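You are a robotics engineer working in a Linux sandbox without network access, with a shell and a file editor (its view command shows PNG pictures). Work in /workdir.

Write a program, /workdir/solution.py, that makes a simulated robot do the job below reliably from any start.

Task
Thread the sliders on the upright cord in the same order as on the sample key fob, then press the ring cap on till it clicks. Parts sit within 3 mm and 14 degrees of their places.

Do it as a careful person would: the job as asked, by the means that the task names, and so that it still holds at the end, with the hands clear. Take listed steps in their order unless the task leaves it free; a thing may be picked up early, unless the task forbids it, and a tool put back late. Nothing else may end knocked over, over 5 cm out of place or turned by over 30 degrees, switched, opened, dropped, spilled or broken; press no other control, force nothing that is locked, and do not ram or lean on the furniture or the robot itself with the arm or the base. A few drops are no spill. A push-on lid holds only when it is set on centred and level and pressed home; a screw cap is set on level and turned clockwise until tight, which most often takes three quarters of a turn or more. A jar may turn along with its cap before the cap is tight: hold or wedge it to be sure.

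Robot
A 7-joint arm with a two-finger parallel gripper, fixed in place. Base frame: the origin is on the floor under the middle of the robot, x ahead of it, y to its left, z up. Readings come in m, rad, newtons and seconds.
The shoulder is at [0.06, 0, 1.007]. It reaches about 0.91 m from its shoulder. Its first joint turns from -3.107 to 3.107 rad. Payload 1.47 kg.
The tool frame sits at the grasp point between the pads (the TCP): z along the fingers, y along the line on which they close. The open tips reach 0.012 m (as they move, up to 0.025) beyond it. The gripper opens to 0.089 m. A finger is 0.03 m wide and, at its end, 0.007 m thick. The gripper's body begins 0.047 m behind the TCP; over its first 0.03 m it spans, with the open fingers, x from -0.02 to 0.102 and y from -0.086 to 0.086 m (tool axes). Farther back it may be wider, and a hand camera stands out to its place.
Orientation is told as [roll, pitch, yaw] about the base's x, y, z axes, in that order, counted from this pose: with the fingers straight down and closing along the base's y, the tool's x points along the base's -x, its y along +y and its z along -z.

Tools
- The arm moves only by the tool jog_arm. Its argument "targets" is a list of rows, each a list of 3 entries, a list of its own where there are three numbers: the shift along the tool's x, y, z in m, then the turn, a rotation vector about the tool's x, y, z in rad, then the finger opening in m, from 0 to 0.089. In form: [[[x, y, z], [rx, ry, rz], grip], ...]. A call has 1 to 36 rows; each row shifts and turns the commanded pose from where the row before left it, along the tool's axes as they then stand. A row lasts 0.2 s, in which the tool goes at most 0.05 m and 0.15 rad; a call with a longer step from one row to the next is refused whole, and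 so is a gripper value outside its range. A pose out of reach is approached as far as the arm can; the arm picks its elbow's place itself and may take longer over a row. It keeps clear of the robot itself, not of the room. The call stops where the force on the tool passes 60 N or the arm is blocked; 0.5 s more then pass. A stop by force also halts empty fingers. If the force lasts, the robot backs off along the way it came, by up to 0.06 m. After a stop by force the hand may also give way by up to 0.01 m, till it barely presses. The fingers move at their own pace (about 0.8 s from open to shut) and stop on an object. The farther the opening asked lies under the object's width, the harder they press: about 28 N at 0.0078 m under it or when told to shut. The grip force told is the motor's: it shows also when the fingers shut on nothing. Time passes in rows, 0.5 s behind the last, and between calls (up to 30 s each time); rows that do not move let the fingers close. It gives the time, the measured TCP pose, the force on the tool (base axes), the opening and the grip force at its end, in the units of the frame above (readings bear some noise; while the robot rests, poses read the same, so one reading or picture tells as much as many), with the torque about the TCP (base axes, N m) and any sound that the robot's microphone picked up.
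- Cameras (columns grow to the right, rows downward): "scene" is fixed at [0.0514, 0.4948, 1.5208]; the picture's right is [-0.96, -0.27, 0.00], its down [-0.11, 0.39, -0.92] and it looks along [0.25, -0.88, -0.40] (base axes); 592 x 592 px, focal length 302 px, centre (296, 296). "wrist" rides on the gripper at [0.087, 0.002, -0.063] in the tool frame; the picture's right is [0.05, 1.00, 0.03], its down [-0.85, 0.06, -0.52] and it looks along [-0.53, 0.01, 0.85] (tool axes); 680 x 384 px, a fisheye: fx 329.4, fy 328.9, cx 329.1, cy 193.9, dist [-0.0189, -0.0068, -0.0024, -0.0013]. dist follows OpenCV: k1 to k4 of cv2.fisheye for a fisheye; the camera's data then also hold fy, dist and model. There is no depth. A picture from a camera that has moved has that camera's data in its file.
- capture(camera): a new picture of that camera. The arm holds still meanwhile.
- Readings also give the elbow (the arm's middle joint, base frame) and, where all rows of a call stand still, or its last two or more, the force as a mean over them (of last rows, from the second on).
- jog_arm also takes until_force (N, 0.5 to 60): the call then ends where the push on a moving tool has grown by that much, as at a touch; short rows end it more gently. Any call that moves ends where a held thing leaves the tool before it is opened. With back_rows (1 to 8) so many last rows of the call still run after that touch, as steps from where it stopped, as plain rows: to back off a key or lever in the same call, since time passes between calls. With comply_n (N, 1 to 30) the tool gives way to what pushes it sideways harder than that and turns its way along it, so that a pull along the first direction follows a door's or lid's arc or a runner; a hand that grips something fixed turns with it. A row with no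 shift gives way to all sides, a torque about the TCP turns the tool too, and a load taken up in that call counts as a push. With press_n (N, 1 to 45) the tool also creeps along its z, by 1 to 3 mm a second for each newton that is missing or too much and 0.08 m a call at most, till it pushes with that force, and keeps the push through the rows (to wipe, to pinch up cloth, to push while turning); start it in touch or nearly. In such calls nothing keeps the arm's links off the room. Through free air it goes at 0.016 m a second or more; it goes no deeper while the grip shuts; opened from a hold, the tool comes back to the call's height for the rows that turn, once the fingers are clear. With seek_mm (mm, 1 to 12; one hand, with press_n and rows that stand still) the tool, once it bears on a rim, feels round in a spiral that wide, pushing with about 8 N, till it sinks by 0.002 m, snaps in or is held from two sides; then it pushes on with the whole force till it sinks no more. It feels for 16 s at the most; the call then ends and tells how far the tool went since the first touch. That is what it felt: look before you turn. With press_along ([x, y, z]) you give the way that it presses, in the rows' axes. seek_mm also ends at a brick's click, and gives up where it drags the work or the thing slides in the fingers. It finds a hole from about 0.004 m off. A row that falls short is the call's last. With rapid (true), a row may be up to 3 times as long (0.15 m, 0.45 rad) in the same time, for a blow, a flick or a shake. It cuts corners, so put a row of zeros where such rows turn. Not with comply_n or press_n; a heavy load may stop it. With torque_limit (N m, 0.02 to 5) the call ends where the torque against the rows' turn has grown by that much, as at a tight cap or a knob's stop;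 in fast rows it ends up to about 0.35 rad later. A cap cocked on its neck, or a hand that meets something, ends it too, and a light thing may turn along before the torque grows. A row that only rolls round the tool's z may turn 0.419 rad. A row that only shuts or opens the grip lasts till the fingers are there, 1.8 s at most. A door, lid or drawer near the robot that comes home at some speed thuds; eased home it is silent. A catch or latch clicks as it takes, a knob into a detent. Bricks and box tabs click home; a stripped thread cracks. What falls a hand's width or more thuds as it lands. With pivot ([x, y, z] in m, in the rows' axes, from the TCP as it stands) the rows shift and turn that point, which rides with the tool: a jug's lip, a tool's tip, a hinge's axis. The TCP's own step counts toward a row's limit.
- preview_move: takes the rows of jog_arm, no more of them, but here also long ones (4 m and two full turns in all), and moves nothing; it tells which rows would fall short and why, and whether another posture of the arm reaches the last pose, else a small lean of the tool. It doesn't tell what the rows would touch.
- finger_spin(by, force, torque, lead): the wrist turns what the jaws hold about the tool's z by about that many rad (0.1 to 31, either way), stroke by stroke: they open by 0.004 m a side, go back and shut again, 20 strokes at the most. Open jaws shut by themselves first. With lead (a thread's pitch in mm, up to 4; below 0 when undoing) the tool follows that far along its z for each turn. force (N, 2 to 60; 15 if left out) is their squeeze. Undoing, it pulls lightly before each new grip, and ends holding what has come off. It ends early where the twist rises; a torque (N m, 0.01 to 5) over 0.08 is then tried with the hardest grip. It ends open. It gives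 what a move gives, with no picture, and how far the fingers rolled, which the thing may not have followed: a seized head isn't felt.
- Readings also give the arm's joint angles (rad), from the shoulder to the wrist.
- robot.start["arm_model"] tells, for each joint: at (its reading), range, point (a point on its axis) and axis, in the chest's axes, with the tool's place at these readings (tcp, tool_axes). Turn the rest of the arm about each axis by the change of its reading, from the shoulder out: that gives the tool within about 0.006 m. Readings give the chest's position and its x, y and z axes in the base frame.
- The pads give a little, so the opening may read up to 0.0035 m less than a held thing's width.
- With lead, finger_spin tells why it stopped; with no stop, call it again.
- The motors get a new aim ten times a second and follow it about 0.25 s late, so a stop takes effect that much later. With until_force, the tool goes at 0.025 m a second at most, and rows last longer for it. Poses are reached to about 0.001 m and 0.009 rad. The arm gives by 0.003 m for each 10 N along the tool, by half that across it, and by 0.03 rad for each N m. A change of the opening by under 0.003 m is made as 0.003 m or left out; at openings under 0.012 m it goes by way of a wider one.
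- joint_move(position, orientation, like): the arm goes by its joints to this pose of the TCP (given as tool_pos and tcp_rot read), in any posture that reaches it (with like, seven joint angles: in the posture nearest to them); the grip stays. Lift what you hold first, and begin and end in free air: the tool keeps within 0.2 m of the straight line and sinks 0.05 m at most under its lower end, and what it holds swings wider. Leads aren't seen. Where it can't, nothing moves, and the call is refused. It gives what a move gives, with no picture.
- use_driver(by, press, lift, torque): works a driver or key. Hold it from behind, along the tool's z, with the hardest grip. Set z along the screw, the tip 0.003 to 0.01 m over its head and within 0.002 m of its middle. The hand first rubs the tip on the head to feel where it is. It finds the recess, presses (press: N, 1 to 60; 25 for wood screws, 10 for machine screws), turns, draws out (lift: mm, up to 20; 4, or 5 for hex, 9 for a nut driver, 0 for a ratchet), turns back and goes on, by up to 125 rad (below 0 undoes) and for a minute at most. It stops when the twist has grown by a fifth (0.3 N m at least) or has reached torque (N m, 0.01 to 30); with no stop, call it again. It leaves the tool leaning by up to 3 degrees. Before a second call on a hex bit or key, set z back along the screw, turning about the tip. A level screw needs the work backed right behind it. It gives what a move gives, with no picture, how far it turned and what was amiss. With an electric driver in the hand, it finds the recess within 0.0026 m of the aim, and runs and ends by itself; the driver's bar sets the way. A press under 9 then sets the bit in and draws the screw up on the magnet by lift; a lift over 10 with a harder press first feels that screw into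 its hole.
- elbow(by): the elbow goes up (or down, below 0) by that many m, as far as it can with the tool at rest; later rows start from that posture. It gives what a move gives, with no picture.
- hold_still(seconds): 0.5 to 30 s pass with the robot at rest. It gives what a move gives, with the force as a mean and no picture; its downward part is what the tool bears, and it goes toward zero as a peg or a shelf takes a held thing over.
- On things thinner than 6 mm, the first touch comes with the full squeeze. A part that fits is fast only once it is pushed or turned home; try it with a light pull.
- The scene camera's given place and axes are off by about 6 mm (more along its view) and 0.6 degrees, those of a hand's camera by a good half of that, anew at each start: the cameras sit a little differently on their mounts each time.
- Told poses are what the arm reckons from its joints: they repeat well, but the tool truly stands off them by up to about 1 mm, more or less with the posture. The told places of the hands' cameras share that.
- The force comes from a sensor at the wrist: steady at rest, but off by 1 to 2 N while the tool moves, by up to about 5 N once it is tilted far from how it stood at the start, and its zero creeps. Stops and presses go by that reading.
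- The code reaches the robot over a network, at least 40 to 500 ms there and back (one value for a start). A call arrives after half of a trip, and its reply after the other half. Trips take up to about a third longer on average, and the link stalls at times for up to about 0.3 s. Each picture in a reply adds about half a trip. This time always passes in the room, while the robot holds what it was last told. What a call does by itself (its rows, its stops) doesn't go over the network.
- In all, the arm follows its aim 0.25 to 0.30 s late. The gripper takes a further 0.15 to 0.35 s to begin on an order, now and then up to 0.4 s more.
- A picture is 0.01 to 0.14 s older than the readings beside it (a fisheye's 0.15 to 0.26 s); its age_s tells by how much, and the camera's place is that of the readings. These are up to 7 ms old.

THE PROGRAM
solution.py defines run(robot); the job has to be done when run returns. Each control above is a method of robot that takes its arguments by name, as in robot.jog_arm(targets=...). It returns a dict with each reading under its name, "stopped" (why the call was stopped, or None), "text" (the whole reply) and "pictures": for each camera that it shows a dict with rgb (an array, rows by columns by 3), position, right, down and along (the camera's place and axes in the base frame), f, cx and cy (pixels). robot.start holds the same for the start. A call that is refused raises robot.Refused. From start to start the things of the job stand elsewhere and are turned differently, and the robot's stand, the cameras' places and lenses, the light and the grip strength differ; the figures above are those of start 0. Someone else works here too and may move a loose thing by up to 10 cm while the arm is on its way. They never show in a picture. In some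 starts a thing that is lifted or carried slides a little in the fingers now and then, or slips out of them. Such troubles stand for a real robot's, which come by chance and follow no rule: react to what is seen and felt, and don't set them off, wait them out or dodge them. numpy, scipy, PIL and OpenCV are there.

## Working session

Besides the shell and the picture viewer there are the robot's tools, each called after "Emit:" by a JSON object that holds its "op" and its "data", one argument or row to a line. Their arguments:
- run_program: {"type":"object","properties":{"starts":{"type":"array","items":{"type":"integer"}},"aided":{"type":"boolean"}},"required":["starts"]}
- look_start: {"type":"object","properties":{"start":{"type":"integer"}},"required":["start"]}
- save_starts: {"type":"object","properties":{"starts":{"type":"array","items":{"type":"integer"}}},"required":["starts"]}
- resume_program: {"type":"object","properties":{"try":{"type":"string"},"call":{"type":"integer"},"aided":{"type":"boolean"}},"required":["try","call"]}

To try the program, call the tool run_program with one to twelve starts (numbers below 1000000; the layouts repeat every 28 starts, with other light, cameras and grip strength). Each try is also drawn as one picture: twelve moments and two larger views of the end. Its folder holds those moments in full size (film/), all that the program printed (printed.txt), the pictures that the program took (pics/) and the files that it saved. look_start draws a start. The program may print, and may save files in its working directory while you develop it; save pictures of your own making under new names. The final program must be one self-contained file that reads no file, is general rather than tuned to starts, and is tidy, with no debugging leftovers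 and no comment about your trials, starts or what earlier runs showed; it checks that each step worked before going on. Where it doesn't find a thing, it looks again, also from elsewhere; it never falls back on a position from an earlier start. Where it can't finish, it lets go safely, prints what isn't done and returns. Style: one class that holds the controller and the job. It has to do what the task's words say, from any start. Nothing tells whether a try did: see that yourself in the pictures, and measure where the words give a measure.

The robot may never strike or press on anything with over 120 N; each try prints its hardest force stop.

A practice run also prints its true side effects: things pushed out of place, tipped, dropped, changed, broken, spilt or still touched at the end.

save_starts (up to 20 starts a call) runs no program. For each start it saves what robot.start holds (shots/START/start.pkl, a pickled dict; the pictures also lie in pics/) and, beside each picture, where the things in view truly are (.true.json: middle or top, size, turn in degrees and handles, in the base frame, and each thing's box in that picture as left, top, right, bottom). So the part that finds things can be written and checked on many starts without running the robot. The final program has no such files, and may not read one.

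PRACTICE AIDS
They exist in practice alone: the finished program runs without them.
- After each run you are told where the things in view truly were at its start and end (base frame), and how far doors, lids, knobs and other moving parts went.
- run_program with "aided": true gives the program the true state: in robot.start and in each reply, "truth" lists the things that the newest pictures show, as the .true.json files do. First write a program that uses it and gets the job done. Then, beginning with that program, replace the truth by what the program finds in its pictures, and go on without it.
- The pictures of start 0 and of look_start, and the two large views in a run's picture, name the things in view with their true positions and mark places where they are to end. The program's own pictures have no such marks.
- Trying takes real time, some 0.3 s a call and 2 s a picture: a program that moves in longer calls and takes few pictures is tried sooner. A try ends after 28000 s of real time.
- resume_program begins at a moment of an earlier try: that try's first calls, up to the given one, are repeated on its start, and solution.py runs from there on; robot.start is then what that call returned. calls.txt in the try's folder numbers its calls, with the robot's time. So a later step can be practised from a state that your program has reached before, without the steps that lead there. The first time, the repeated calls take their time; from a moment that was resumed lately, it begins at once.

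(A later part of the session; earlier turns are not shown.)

Emit:
{"op": "run_program", "data": {
  "starts": [180,181,182,183,184,185,186,187,188,189,190,191]
}}

```text
start 180: the program ran to its end; ended at 666 s after 350 calls; force stops 0; side effects: none; picture: runs/038_start180/film.png
truly, at the start (base frame, m): silver grooved slider middle [0.507, 0.04, 0.818], turned 140.0 degrees; teal ceramic slider middle [0.517, -0.002, 0.819], turned -149.0 degrees; white ceramic slider middle [0.551, -0.057, 0.819], turned 31.0 degrees; copper crystal slider middle [0.461, -0.41, 0.822], turned 82.0 degrees; red ceramic slider middle [0.476, -0.377, 0.82], turned 82.0 degrees; teal ceramic slider middle [0.588, 0.026, 0.819], turned 73.0 degrees; silver grooved slider middle [0.426, -0.376, 0.819], turned 35.0 degrees; ring cap middle [0.499, -0.41, 0.826], turned 33.0 degrees; blue ceramic slider middle [0.507, -0.066, 0.819], turned -99.0 degrees; bead tray middle [0.541, -0.021, 0.815], turned -99.0 degrees; upright leather cord middle [0.562, -0.241, 0.87], turned -94.0 degrees; glue cap middle [0.661, -0.149, 0.872], turned -94.0 degrees
truly, at the end (base frame, m): silver grooved slider middle [0.561, -0.241, 0.838], turned 85.0 degrees; teal ceramic slider middle [0.561, -0.241, 0.848], turned 82.0 degrees; white ceramic slider middle [0.562, -0.241, 0.859], turned -97.0 degrees; copper crystal slider middle [0.561, -0.242, 0.872], turned -95.0 degrees; red ceramic slider middle [0.562, -0.241, 0.885], turned 83.0 degrees; teal ceramic slider middle [0.562, -0.241, 0.896], turned 88.0 degrees; silver grooved slider middle [0.562, -0.242, 0.906], turned 86.0 degrees; ring cap middle [0.562, -0.241, 0.924], turned 91.0 degrees; upright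 leather cord middle [0.562, -0.241, 0.87], turned -97.0 degrees; glue cap middle [0.661, -0.149, 0.872], turned -94.0 degrees; glue bottle middle [0.661, -0.149, 0.846], turned -94.0 degrees; bead tray middle [0.541, -0.021, 0.815], turned -99.0 degrees; bronze ribbed magnetic clasp half middle [0.717, -0.088, 0.815], turned -114.0 degrees; findings tray middle [0.463, -0.403, 0.815], turned -82.0 degrees; polishing cloth middle [0.737, -0.287, 0.81], its own corners [[0.672, -0.225, 0.81], [0.677, -0.348, 0.811], [0.8, -0.349, 0.81], [0.795, -0.225, 0.81]], 100% lying open; bronze plain magnetic clasp half middle [0.722, -0.078, 0.815], turned -80.0 degrees
truly, parts that move: turntable switch slides from 0 (shut) to 24 (open) mm: 0 at the start, 0 to 0 on the way, 0 at the end
Done: threaded silver, teal, white, copper, red, teal, silver; the cap clicked.

start 181: the program ran to its end; ended at 883 s after 390 calls; force stops 0; side effects: none; picture: runs/038_start181/film.png
truly, at the start (base frame, m): silver grooved slider middle [0.555, 0.027, 0.815], turned -69.0 degrees; teal ceramic slider middle [0.622, -0.066, 0.816], turned -47.0 degrees; white ceramic slider middle [0.542, -0.06, 0.816], turned -14.0 degrees; copper crystal slider middle [0.557, -0.359, 0.818], turned -45.0 degrees; red ceramic slider middle [0.583, -0.001, 0.816], turned -95.0 degrees; teal ceramic slider middle [0.645, -0.376, 0.816], turned -173.0 degrees; silver grooved slider middle [0.541, -0.397, 0.815], turned -93.0 degrees; ring cap middle [0.615, -0.447, 0.822], turned 109.0 degrees; upright leather cord middle [0.64, -0.263, 0.871], turned -94.0 degrees; blue ceramic slider middle [0.557, -0.09, 0.816], turned -93.0 degrees; findings tray middle [0.591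, -0.406, 0.811], turned -111.0 degrees; bead tray middle [0.585, -0.044, 0.811], turned -93.0 degrees; glue cap middle [0.776, -0.163, 0.872], turned -81.0 degrees; glue bottle middle [0.776, -0.163, 0.844], turned -81.0 degrees
truly, at the end (base frame, m): silver grooved slider middle [0.641, -0.263, 0.836], turned -95.0 degrees; teal ceramic slider middle [0.641, -0.263, 0.847], turned -96.0 degrees; white ceramic slider middle [0.64, -0.263, 0.859], turned -95.0 degrees; copper crystal slider middle [0.64, -0.262, 0.872], turned -94.0 degrees; red ceramic slider middle [0.64, -0.263, 0.886], turned -89.0 degrees; teal ceramic slider middle [0.64, -0.263, 0.898], turned 87.0 degrees; silver grooved slider middle [0.641, -0.263, 0.909], turned -95.0 degrees; ring cap middle [0.641, -0.263, 0.928], turned 86.0 degrees; upright leather cord middle [0.641, -0.263, 0.871], turned -94.0 degrees; glue cap middle [0.776, -0.163, 0.872], turned -81.0 degrees; blue ceramic slider middle [0.557, -0.09, 0.816], turned -93.0 degrees; glue bottle middle [0.776, -0.163, 0.844], turned -81.0 degrees; findings tray middle [0.591, -0.406, 0.811], turned -111.0 degrees; bead tray middle [0.585, -0.044, 0.811], turned -93.0 degrees; bronze ribbed magnetic clasp half middle [0.793, -0.108, 0.812], turned -114.0 degrees; polishing cloth middle [0.817, -0.306, 0.806], its own corners [[0.75, -0.244, 0.806], [0.758, -0.367, 0.807], [0.881, -0.366, 0.806], [0.873, -0.243, 0.806]], 100% lying open
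Trying again: the silver part slipped out of the fingers.
Done: threaded silver, teal, white, copper, red, teal, silver; the cap clicked.

start 182: the program ran to its end; ended at 812 s after 369 calls; force stops 0; side effects: none; picture: runs/038_start182/film.png
truly, at the start (base frame, m): silver grooved slider middle [0.508, 0.036, 0.817], turned 80.0 degrees; teal ceramic slider middle [0.479, -0.397, 0.818], turned 47.0 degrees; white ceramic slider middle [0.557, -0.086, 0.818], turned 102.0 degrees; copper crystal slider middle [0.469, -0.438, 0.82], turned 119.0 degrees; red ceramic slider middle [0.549, 0.037, 0.818], turned -20.0 degrees; teal ceramic slider middle [0.499, -0.019, 0.818], turned 173.0 degrees; silver grooved slider middle [0.42, -0.376, 0.817], turned 100.0 degrees; ring cap middle [0.431, -0.464, 0.824], turned 59.0 degrees; blue ceramic slider middle [0.495, -0.088, 0.818], turned -93.0 degrees; bead tray middle [0.523, -0.038, 0.813], turned -93.0 degrees; upright leather cord middle [0.56, -0.227, 0.877], turned -97.0 degrees
truly, at the end (base frame, m): silver grooved slider middle [0.56, -0.227, 0.84], turned 82.0 degrees; teal ceramic slider middle [0.561, -0.228, 0.907], turned 85.0 degrees; white ceramic slider middle [0.56, -0.227, 0.864], turned 80.0 degrees; copper crystal slider middle [0.56, -0.227, 0.879], turned -98.0 degrees; red ceramic slider middle [0.56, -0.227, 0.894], turned -94.0 degrees; teal ceramic slider middle [0.561, -0.227, 0.851], turned 81.0 degrees; silver grooved slider middle [0.56, -0.228, 0.919], turned -96.0 degrees; ring cap middle [0.56, -0.227, 0.939], turned 84.0 degrees; upright leather cord middle [0.56, -0.227, 0.877], turned -100.0 degrees; blue ceramic slider middle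 [0.494, -0.087, 0.818], turned -94.0 degrees; glue cap middle [0.731, -0.127, 0.878], turned -108.0 degrees; bead tray middle [0.522, -0.038, 0.813], turned -94.0 degrees; glue bottle middle [0.731, -0.127, 0.849], turned -108.0 degrees; bronze ribbed magnetic clasp half middle [0.689, -0.088, 0.812], turned -152.0 degrees; bronze plain magnetic clasp half middle [0.699, -0.083, 0.812], turned -138.0 degrees; polishing cloth middle [0.735, -0.279, 0.807], its own corners [[0.671, -0.215, 0.807], [0.672, -0.338, 0.808], [0.795, -0.343, 0.807], [0.794, -0.219, 0.807]], 100% lying open
truly, parts that move: turntable switch slides from 0 (shut) to 25 (open) mm: 0 at the start, 0 to 0 on the way, 0 at the end
Done: threaded silver, teal, white, copper, red, teal, silver; the cap clicked.

start 183: the program ran to its end; ended at 704 s after 340 calls; force stops 0; side effects: none; picture: runs/038_start183/film.png
truly, at the start (base frame, m): silver grooved slider middle [0.659, 0.033, 0.818], turned -110.0 degrees; teal ceramic slider middle [0.668, -0.304, 0.819], turned -160.0 degrees; white ceramic slider middle [0.692, 0.072, 0.819], turned -100.0 degrees; red ceramic slider middle [0.645, 0.0, 0.819], turned 41.0 degrees; teal ceramic slider middle [0.665, -0.042, 0.819], turned -166.0 degrees; silver grooved slider middle [0.624, -0.338, 0.818], turned -80.0 degrees; ring cap middle [0.616, -0.292, 0.825], turned -128.0 degrees; blue ceramic slider middle [0.633, -0.038, 0.819], turned -96.0 degrees; bead tray middle [0.664, 0.007, 0.814], turned -96.0 degrees; upright leather cord middle [0.703, -0.182, 0.87], turned -91.0 degrees
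truly, at the end (base frame, m): silver grooved slider middle [0.703, -0.182, 0.838], turned -92.0 degrees; teal ceramic slider middle [0.703, -0.182, 0.896], turned 91.0 degrees; white ceramic slider middle [0.703, -0.182, 0.859], turned -92.0 degrees; copper crystal slider middle [0.702, -0.182, 0.872], turned -90.0 degrees; red ceramic slider middle [0.703, -0.182, 0.885], turned -87.0 degrees; teal ceramic slider middle [0.702, -0.182, 0.848], turned 87.0 degrees; silver grooved slider middle [0.703, -0.182, 0.906], turned -90.0 degrees; ring cap middle [0.703, -0.182, 0.924], turned -92.0 degrees; upright leather cord middle [0.703, -0.182, 0.87], turned -92.0 degrees; findings tray middle [0.662, -0.315, 0.815], turned -95.0 degrees; glue cap middle [0.842, -0.123, 0.871], turned -48.0 degrees; blue ceramic slider middle [0.633, -0.038, 0.819], turned -96.0 degrees; glue bottle middle [0.842, -0.123, 0.845], turned -48.0 degrees; bead tray middle [0.664, 0.007, 0.814], turned -96.0 degrees; polishing cloth middle [0.881, -0.216, 0.81], its own corners [[0.812, -0.158, 0.81], [0.825, -0.281, 0.81], [0.948, -0.274, 0.81], [0.934, -0.151, 0.81]], 100% lying open; bronze ribbed magnetic clasp half middle [0.848, -0.018, 0.814], turned -111.0 degrees
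truly, parts that move: turntable switch slides from 0 (shut) to 24 (open) mm: 0 at the start, 0 to 0 on the way, 0 at the end; turntable plate turns from 0 (shut) to 360 (open) degrees: 0 at the start, 0 to 0 on the way, 0 at the end
Done: threaded silver, teal, white, copper, red, teal, silver; the cap clicked.

start 184: the program ran to its end; ended at 761 s after 380 calls; force stops 0; side effects: none; picture: runs/038_start184/film.png
truly, at the start (base frame, m): teal ceramic slider middle [0.596, -0.045, 0.813], turned -43.0 degrees; white ceramic slider middle [0.527, -0.293, 0.813], turned -64.0 degrees; copper crystal slider middle [0.465, -0.291, 0.815], turned -75.0 degrees; red ceramic slider middle [0.568, 0.015, 0.813], turned 50.0 degrees; teal ceramic slider middle [0.607, 0.077, 0.813], turned 159.0 degrees; silver grooved slider middle [0.492, -0.38, 0.812], turned -22.0 degrees; ring cap middle [0.445, -0.378, 0.82], turned 33.0 degrees
truly, at the end (base frame, m): silver grooved slider middle [0.589, -0.195, 0.905], turned 84.0 degrees; teal ceramic slider middle [0.589, -0.196, 0.894], turned -109.0 degrees; white ceramic slider middle [0.589, -0.196, 0.855], turned 81.0 degrees; copper crystal slider middle [0.59, -0.196, 0.869], turned -97.0 degrees; red ceramic slider middle [0.59, -0.196, 0.882], turned -97.0 degrees; teal ceramic slider middle [0.589, -0.196, 0.843], turned 81.0 degrees; silver grooved slider middle [0.59, -0.196, 0.833], turned -99.0 degrees; ring cap middle [0.589, -0.196, 0.924], turned 84.0 degrees; upright leather cord middle [0.589, -0.196, 0.867], turned -99.0 degrees; findings tray middle [0.484, -0.336, 0.809], turned -98.0 degrees; blue ceramic slider middle [0.562, -0.038, 0.813], turned -87.0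 degrees; glue cap middle [0.775, -0.154, 0.868], turned -88.0 degrees; glue bottle middle [0.775, -0.154, 0.841], turned -88.0 degrees; polishing cloth middle [0.764, -0.247, 0.803], its own corners [[0.7, -0.183, 0.803], [0.702, -0.306, 0.804], [0.824, -0.31, 0.803], [0.823, -0.187, 0.803]], 100% lying open; bead tray middle [0.584, 0.014, 0.808], turned -87.0 degrees; bronze ribbed magnetic clasp half middle [0.749, -0.048, 0.808], turned -116.0 degrees
truly, parts that move: turntable switch slides from 0 (shut) to 23 (open) mm: 0 at the start, 0 to 0 on the way, 0 at the end
Trying again: the silver part caught on the cord's tip.
Done: threaded silver, teal, white, copper, red, teal, silver; the cap clicked.

start 185: the program ran to its end; ended at 784 s after 374 calls; force stops 0; side effects: none; picture: runs/038_start185/film.png
truly, at the start (base frame, m): teal ceramic slider middle [0.651, -0.115, 0.801], turned -79.0 degrees; white ceramic slider middle [0.604, 0.009, 0.801], turned -123.0 degrees; copper crystal slider middle [0.577, -0.511, 0.804], turned -161.0 degrees; red ceramic slider middle [0.602, -0.416, 0.802], turned -51.0 degrees; teal ceramic slider middle [0.574, -0.039, 0.801], turned 93.0 degrees; silver grooved slider middle [0.558, -0.435, 0.801], turned -135.0 degrees; ring cap middle [0.645, -0.454, 0.808], turned -116.0 degrees
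truly, at the end (base frame, m): silver grooved slider middle [0.677, -0.281, 0.82], turned -90.0 degrees; teal ceramic slider middle [0.677, -0.281, 0.878], turned -87.0 degrees; white ceramic slider middle [0.677, -0.281, 0.841], turned -89.0 degrees; copper crystal slider middle [0.678, -0.281, 0.854], turned -95.0 degrees; red ceramic slider middle [0.677, -0.282, 0.867], turned -87.0 degrees; teal ceramic slider middle [0.677, -0.281, 0.83], turned 89.0 degrees; silver grooved slider middle [0.678, -0.281, 0.889], turned -90.0 degrees; ring cap middle [0.677, -0.281, 0.907], turned -92.0 degrees; upright leather cord middle [0.677, -0.281, 0.853], turned -90.0 degrees; glue cap middle [0.853, -0.229, 0.854], turned -112.0 degrees; glue bottle middle [0.853, -0.229, 0.828], turned -112.0 degrees; bronze ribbed magnetic clasp half middle [0.774, -0.087, 0.797], turned -83.0 degrees; bronze plain magnetic clasp half middle [0.772, -0.075, 0.797], turned -128.0 degrees; polishing cloth middle [0.856, -0.316, 0.792], its own corners [[0.786, -0.258, 0.792], [0.799, -0.38, 0.793], [0.922, -0.373, 0.792], [0.909, -0.25, 0.792]], 100% lying open; bead tray middle [0.612, -0.045, 0.796], turned -84.0 degrees; findings tray middle [0.6, -0.466, 0.797], turned -67.0 degrees
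truly, parts that move: turntable switch slides from 0 (shut) to 24 (open) mm: 0 at the start, 0 to 0 on the way, 0 at the end
Done: threaded silver, teal, white, copper, red, teal, silver; the cap clicked.

start 186: the program ran to its end; ended at 702 s after 377 calls; force stops 0; side effects: none; picture: runs/038_start186/film.png
truly, at the start (base frame, m): silver grooved slider middle [0.567, -0.414, 0.813], turned 21.0 degrees; teal ceramic slider middle [0.554, -0.146, 0.814], turned 63.0 degrees; white ceramic slider middle [0.618, -0.397, 0.814], turned -138.0 degrees; copper crystal slider middle [0.547, -0.012, 0.816], turned 66.0 degrees; red ceramic slider middle [0.605, -0.029, 0.814], turned 134.0 degrees; teal ceramic slider middle [0.531, -0.036, 0.814], turned -120.0 degrees; silver grooved slider middle [0.554, -0.438, 0.813], turned 178.0 degrees; ring cap middle [0.616, -0.441, 0.82], turned 9.0 degrees; upright leather cord middle [0.615, -0.273, 0.869], turned -89.0 degrees; blue ceramic slider middle [0.516, -0.098, 0.814], turned -122.0 degrees
truly, at the end (base frame, m): silver grooved slider middle [0.615, -0.273, 0.834], turned -93.0 degrees; teal ceramic slider middle [0.615, -0.273, 0.845], turned 87.0 degrees; white ceramic slider middle [0.614, -0.273, 0.857], turned -94.0 degrees; copper crystal slider middle [0.615, -0.273, 0.871], turned -91.0 degrees; red ceramic slider middle [0.615, -0.273, 0.885], turned 90.0 degrees; teal ceramic slider middle [0.615, -0.273, 0.897], turned -91.0 degrees; silver grooved slider middle [0.615, -0.273, 0.908], turned 87.0 degrees; ring cap middle [0.615, -0.273, 0.927], turned -90.0 degrees; upright leather cord middle [0.615, -0.273, 0.869], turned -92.0 degrees; bead tray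 middle [0.563, -0.072, 0.809], turned -122.0 degrees; glue cap middle [0.812, -0.187, 0.87], turned -108.0 degrees; findings tray middle [0.602, -0.43, 0.809], turned -93.0 degrees; glue bottle middle [0.812, -0.187, 0.842], turned -108.0 degrees; polishing cloth middle [0.794, -0.304, 0.804], its own corners [[0.723, -0.247, 0.804], [0.739, -0.369, 0.805], [0.862, -0.36, 0.804], [0.846, -0.237, 0.804]], 100% lying open; bronze ribbed magnetic clasp half middle [0.79, -0.093, 0.808], turned -114.0 degrees; bronze plain magnetic clasp half middle [0.794, -0.084, 0.808], turned -161.0 degrees
truly, parts that move: turntable switch slides from 0 (shut) to 26 (open) mm: 0 at the start, 0 to 0 on the way, 0 at the end
Done: threaded silver, teal, white, copper, red, teal, silver; the cap clicked.

start 187: the program ran to its end; ended at 786 s after 375 calls; force stops 0; side effects: none; picture: runs/038_start187/film.png
truly, at the start (base frame, m): teal ceramic slider middle [0.598, -0.369, 0.807], turned 168.0 degrees; white ceramic slider middle [0.552, 0.005, 0.807], turned -103.0 degrees; copper crystal slider middle [0.606, -0.452, 0.809], turned 52.0 degrees; red ceramic slider middle [0.582, -0.065, 0.807], turned 84.0 degrees; teal ceramic slider middle [0.588, 0.032, 0.807], turned 15.0 degrees; ring cap middle [0.534, 0.047, 0.813], turned -122.0 degrees
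truly, at the end (base frame, m): silver grooved slider middle [0.648, -0.224, 0.903], turned -91.0 degrees; teal ceramic slider middle [0.649, -0.223, 0.892], turned 89.0 degrees; white ceramic slider middle [0.648, -0.223, 0.851], turned -92.0 degrees; copper crystal slider middle [0.648, -0.223, 0.865], turned -89.0 degrees; red ceramic slider middle [0.649, -0.223, 0.88], turned 86.0 degrees; teal ceramic slider middle [0.649, -0.223, 0.839], turned -90.0 degrees; silver grooved slider middle [0.649, -0.223, 0.828], turned -92.0 degrees; ring cap middle [0.649, -0.223, 0.923], turned 90.0 degrees; upright leather cord middle [0.649, -0.223, 0.863], turned -91.0 degrees; bead tray middle [0.569, -0.025, 0.801], turned -97.0 degrees; glue cap middle [0.833, -0.075, 0.865], turned -11.0 degrees; findings tray middle [0.581, -0.399, 0.802], turned -89.0 degrees; bronze ribbed magnetic clasp half middle [0.791, -0.057, 0.801], turned -110.0 degrees; polishing cloth middle [0.828, -0.254, 0.797], its own corners [[0.757, -0.197, 0.797], [0.773, -0.319, 0.798], [0.896, -0.31, 0.797], [0.88, -0.187, 0.797]], 100% lying open; bronze plain magnetic clasp half middle [0.794, -0.047, 0.801], turned -100.0 degrees; glue bottle middle [0.833, -0.075, 0.836], turned -11.0 degrees
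truly, parts that move: turntable switch slides from 0 (shut) to 23 (open) mm: 0 at the start, 0 to 0 on the way, 0 at the end; turntable plate turns from 0 (shut) to 360 (open) degrees: 0 at the start, 0 to 0 on the way, 0 at the end
Trying again: the fingers did not close on the white part.
Done: threaded silver, teal, white, copper, red, teal, silver; the cap clicked.

start 188: the program ran to its end; ended at 734 s after 383 calls; force stops 0; side effects: none; picture: runs/038_start188/film.png
truly, at the start (base frame, m): silver grooved slider middle [0.467, -0.366, 0.813], turned -131.0 degrees; teal ceramic slider middle [0.488, -0.084, 0.814], turned -161.0 degrees; white ceramic slider middle [0.534, -0.373, 0.814], turned 88.0 degrees; copper crystal slider middle [0.521, -0.43, 0.816], turned -29.0 degrees; red ceramic slider middle [0.555, -0.128, 0.814], turned 96.0 degrees; teal ceramic slider middle [0.572, -0.019, 0.814], turned 94.0 degrees; silver grooved slider middle [0.433, -0.417, 0.813], turned -104.0 degrees; ring cap middle [0.521, -0.004, 0.821], turned -176.0 degrees
truly, at the end (base frame, m): silver grooved slider middle [0.58, -0.279, 0.836], turned -93.0 degrees; teal ceramic slider middle [0.58, -0.28, 0.901], turned 89.0 degrees; white ceramic slider middle [0.579, -0.28, 0.859], turned 87.0 degrees; copper crystal slider middle [0.58, -0.279, 0.874], turned -93.0 degrees; red ceramic slider middle [0.58, -0.28, 0.888], turned 85.0 degrees; teal ceramic slider middle [0.579, -0.28, 0.847], turned 86.0 degrees; silver grooved slider middle [0.58, -0.28, 0.912], turned 89.0 degrees; ring cap middle [0.58, -0.28, 0.932], turned 87.0 degrees; upright leather cord middle [0.58, -0.28, 0.872], turned -93.0 degrees; glue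 cap middle [0.69, -0.161, 0.873], turned -21.0 degrees; blue ceramic slider middle [0.507, -0.138, 0.814], turned -97.0 degrees; glue bottle middle [0.69, -0.161, 0.844], turned -21.0 degrees; bead tray middle [0.538, -0.087, 0.809], turned -97.0 degrees; findings tray middle [0.49, -0.411, 0.808], turned -105.0 degrees; bronze ribbed magnetic clasp half middle [0.731, -0.124, 0.809], turned -113.0 degrees; polishing cloth middle [0.756, -0.322, 0.804], its own corners [[0.689, -0.261, 0.804], [0.698, -0.384, 0.805], [0.82, -0.382, 0.804], [0.812, -0.259, 0.804]], 100% lying open
truly, parts that move: turntable switch slides from 0 (shut) to 24 (open) mm: 0 at the start, 0 to 0 on the way, 0 at the end
Done: threaded silver, teal, white, copper, red, teal, silver; the cap clicked.

start 189: the program ran to its end; ended at 660 s after 330 calls; force stops 0; side effects: none; picture: runs/038_start189/film.png
truly, at the start (base frame, m): silver grooved slider middle [0.502, 0.132, 0.811], turned -57.0 degrees; teal ceramic slider middle [0.555, -0.309, 0.812], turned 13.0 degrees; white ceramic slider middle [0.545, 0.039, 0.812], turned 105.0 degrees; copper crystal slider middle [0.523, -0.317, 0.814], turned 95.0 degrees; red ceramic slider middle [0.559, 0.133, 0.812], turned 18.0 degrees; teal ceramic slider middle [0.506, 0.049, 0.812], turned 151.0 degrees; silver grooved slider middle [0.514, -0.287, 0.811], turned -167.0 degrees; ring cap middle [0.532, -0.344, 0.818], turned 43.0 degrees
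truly, at the end (base frame, m): silver grooved slider middle [0.585, -0.147, 0.832], turned -95.0 degrees; teal ceramic slider middle [0.584, -0.146, 0.895], turned -91.0 degrees; white ceramic slider middle [0.584, -0.147, 0.855], turned 86.0 degrees; copper crystal slider middle [0.585, -0.147, 0.869], turned -92.0 degrees; red ceramic slider middle [0.585, -0.147, 0.883], turned -92.0 degrees; teal ceramic slider middle [0.585, -0.147, 0.843], turned 86.0 degrees; silver grooved slider middle [0.584, -0.147, 0.906], turned -94.0 degrees; ring cap middle [0.585, -0.147, 0.925], turned 88.0 degrees; upright leather cord middle [0.585, -0.147, 0.867], turned -95.0 degrees; findings tray middle [0.531, -0.304, 0.806], turned -105.0 degrees; blue ceramic slider middle [0.517, 0.017, 0.812], turned -85.0 degrees; glue cap middle [0.771, -0.051, 0.868], turned -104.0 degrees; polishing cloth middle [0.762, -0.187, 0.802], its own corners [[0.694, -0.126, 0.802], [0.704, -0.249, 0.803], [0.827, -0.246, 0.802], [0.817, -0.122, 0.802]], 100% lying open; glue bottle middle [0.771, -0.051, 0.84], turned -104.0 degrees; bead tray middle [0.536, 0.068, 0.807], turned -85.0 degrees; bronze ribbed magnetic clasp half middle [0.734, 0.012, 0.806], turned -112.0 degrees
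truly, parts that move: turntable switch slides from 0 (shut) to 23 (open) mm: 0 at the start, 0 to 0 on the way, 0 at the end; turntable plate turns from 0 (shut) to 360 (open) degrees: -0 at the start, -0 to -0 on the way, -0 at the end
Done: threaded silver, teal, white, copper, red, teal, silver; the cap clicked.

start 190: the program ran to its end; ended at 668 s after 348 calls; force stops 0; side effects: none; picture: runs/038_start190/film.png
truly, at the start (base frame, m): silver grooved slider middle [0.714, 0.1, 0.819], turned -53.0 degrees; teal ceramic slider middle [0.685, -0.314, 0.82], turned 179.0 degrees; white ceramic slider middle [0.703, 0.013, 0.82], turned -165.0 degrees; copper crystal slider middle [0.661, -0.394, 0.822], turned -99.0 degrees; red ceramic slider middle [0.681, 0.063, 0.82], turned -157.0 degrees; teal ceramic slider middle [0.743, 0.07, 0.82], turned 10.0 degrees; silver grooved slider middle [0.625, -0.391, 0.819], turned 43.0 degrees; ring cap middle [0.639, -0.327, 0.827], turned 70.0 degrees
truly, at the end (base frame, m): silver grooved slider middle [0.731, -0.16, 0.842], turned -88.0 degrees; teal ceramic slider middle [0.731, -0.16, 0.91], turned -91.0 degrees; white ceramic slider middle [0.73, -0.159, 0.867], turned 92.0 degrees; copper crystal slider middle [0.731, -0.161, 0.882], turned -89.0 degrees; red ceramic slider middle [0.731, -0.16, 0.897], turned -92.0 degrees; teal ceramic slider middle [0.731, -0.16, 0.854], turned 92.0 degrees; silver grooved slider middle [0.731, -0.16, 0.921], turned 87.0 degrees; ring cap middle [0.731, -0.16, 0.942], turned 88.0 degrees; upright leather cord middle [0.731, -0.16, 0.88], turned -88.0 degrees; glue cap middle [0.88, -0.099, 0.881], turned -35.0 degrees; findings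 tray middle [0.669, -0.359, 0.814], turned -102.0 degrees; glue bottle middle [0.88, -0.099, 0.851], turned -35.0 degrees; blue ceramic slider middle [0.666, 0.027, 0.82], turned -115.0 degrees; polishing cloth middle [0.908, -0.198, 0.81], its own corners [[0.84, -0.139, 0.81], [0.851, -0.261, 0.811], [0.974, -0.256, 0.81], [0.963, -0.133, 0.81]], 100% lying open; bead tray middle [0.711, 0.061, 0.815], turned -115.0 degrees; bronze ribbed magnetic clasp half middle [0.879, 0.022, 0.815], turned -64.0 degrees
truly, parts that move: turntable switch slides from 0 (shut) to 23 (open) mm: 0 at the start, 0 to 0 on the way, 0 at the end
Done: threaded silver, teal, white, copper, red, teal, silver; the cap clicked.

start 191: the program ran to its end; ended at 723 s after 385 calls; force stops 0; side effects: none; picture: runs/038_start191/film.png
truly, at the start (base frame, m): silver grooved slider middle [0.446, -0.102, 0.8], turned -121.0 degrees; teal ceramic slider middle [0.475, -0.151, 0.801], turned 173.0 degrees; white ceramic slider middle [0.513, -0.444, 0.802], turned 113.0 degrees; copper crystal slider middle [0.44, -0.526, 0.804], turned 177.0 degrees; red ceramic slider middle [0.511, -0.223, 0.801], turned 163.0 degrees; teal ceramic slider middle [0.506, -0.103, 0.801], turned 44.0 degrees; silver grooved slider middle [0.442, -0.469, 0.801], turned -158.0 degrees; ring cap middle [0.49, -0.501, 0.808], turned 113.0 degrees; upright leather cord middle [0.539, -0.322, 0.857], turned -97.0 degrees; blue ceramic slider middle [0.46, -0.205, 0.801], turned -91.0 degrees; findings tray middle [0.485, -0.482, 0.796], turned -96.0 degrees; bead tray middle [0.487, -0.157, 0.796], turned -91.0 degrees; sample key fob middle [0.419, -0.64, 0.859],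 turned -84.0 degrees; glue cap middle [0.714, -0.232, 0.858], turned -125.0 degrees
truly, at the end (base frame, m): silver grooved slider middle [0.54, -0.322, 0.822], turned -100.0 degrees; teal ceramic slider middle [0.539, -0.322, 0.833], turned 78.0 degrees; white ceramic slider middle [0.539, -0.322, 0.845], turned 78.0 degrees; copper crystal slider middle [0.539, -0.322, 0.859], turned -99.0 degrees; red ceramic slider middle [0.539, -0.322, 0.873], turned 78.0 degrees; teal ceramic slider middle [0.54, -0.322, 0.885], turned -100.0 degrees; silver grooved slider middle [0.54, -0.322, 0.896], turned -98.0 degrees; ring cap middle [0.539, -0.322, 0.915], turned 83.0 degrees; upright leather cord middle [0.539, -0.322, 0.857], turned -99.0 degrees; blue ceramic slider middle [0.46, -0.205, 0.801], turned -91.0 degrees; glue cap middle [0.714, -0.232, 0.858], turned -125.0 degrees; bead tray middle [0.487, -0.157, 0.796], turned -91.0 degrees; glue bottle middle [0.714, -0.232, 0.83], turned -125.0 degrees; bronze ribbed magnetic clasp half middle [0.701, -0.175, 0.796], turned -117.0 degrees; polishing cloth middle [0.713, -0.375, 0.791], its own corners [[0.65, -0.31, 0.791], [0.65, -0.433, 0.792], [0.773, -0.439, 0.791], [0.773, -0.315, 0.791]], 100% lying open; findings tray middle [0.485, -0.482, 0.796], turned -96.0 degrees
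truly, parts that move: turntable switch slides from 0 (shut) to 25 (open) mm: 0 at the start, 0 to 0 on the way, 0 at the end
Trying again: the fingers did not close on the teal part.
Done: threaded silver, teal, white, copper, red, teal, silver; the cap clicked.
```

```bash
cd /workdir && cmp solution.py dev/final_038.py && echo same && wc -l solution.py && python3 -m py_compile solution.py && grep -n "open(\|pickle\|imwrite\|truth\|np.load\|np.save" solution.py; grep -n "^class \|^def " solution.py
```

```text
same
1511 solution.py
56:def turn(vector):
60:def turn_of(matrix):
64:def heading(yaw):
68:def bearing(vector):
72:def wrap(angle, period=2 * np.pi):
76:def unit(vectors):
80:def level_gap(a, b):
84:def at_height(point, z):
88:def tool_axes(yaw, lean=0.0):
95:def make_view(picture):
106:def remount(view, error):
113:def lens_gain(view, angle):
117:def project(view, points):
125:def colours(view, pixels, image=None):
133:def in_picture(view, pixels, margin=1):
139:def level_grid(centre, half, step):
146:def upright_grid(view, foot, half, height, step):
153:def unwarp(view, grid):
158:def bench_white(view):
166:def disc(radius):
170:def opened(mask, radius):
174:def closed(mask, radius):
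178:def grown(mask, radius):
182:def blobs(mask, least):
187:def hull_mask(mask):
192:def oblong(mask, grid):
204:def bench_height(first, second, heights):
219:def find_fixtures(view, z, half=0.7, step=0.002):
263:def loop(length, width, z, power=3.3, count=32):
271:def cord_solid(length):
277:def placed(thing, points):
281:def nudged(thing, shift=(0, 0, 0), swing=(0, 0, 0), growth=0.0):
286:def outline(view, thing, solid, spacing=2.0):
302:def cord_outline(view, cord, length):
308:def spot_cord(view, cord, length, radius):
327:def cord_edges(view, cord, length, search):
341:def edge_misses(view, thing, edges):
346:def fit_cord(views, cord, length, leeway, mount_error, calibrate=False, radius=40):
388:def part_solid(kind):
398:def middle_of(part):
402:def curve_normals(view, thing, points):
410:def part_contours(view, part):
436:def edge_strength(inside, outside, hole):
443:def spot_part(view, part, yaws, radius):
462:def part_edges(view, part, search):
478:def fit_part(views, part, freedoms):
497:def resting_freedoms(rise=0.0):
503:def tints(image):
512:def is_upright(part):
516:def likeness(view, part, white):
542:def identify(view, place, floor_z, scale, white, sought=None):
567:def lumpiness(view, grid):
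576:def new_lumps(view, earlier, z):
588:def inset(tray, points):
593:def find_parts(view, tray, floor_z, scale):
615:def column_shares(view, foot, scale):
635:def column_rows(length):
639:def read_column(shares):
657:def sparkle(view, part, side):
667:def tall_clutter(views, points):
682:def make_arm(start):
697:def spare_reach(arm, pos, axes):
703:def forward(arm, joints):
715:def wrist_twist(arm, pos, axes):
720:def posture(arm, pos, axes):
739:def clearance(points, pos, axes, opening):
755:def fence(thing, size, heights):
763:def post(foot, diameter, height):
771:class FobThreader:
1510:def run(robot):
```

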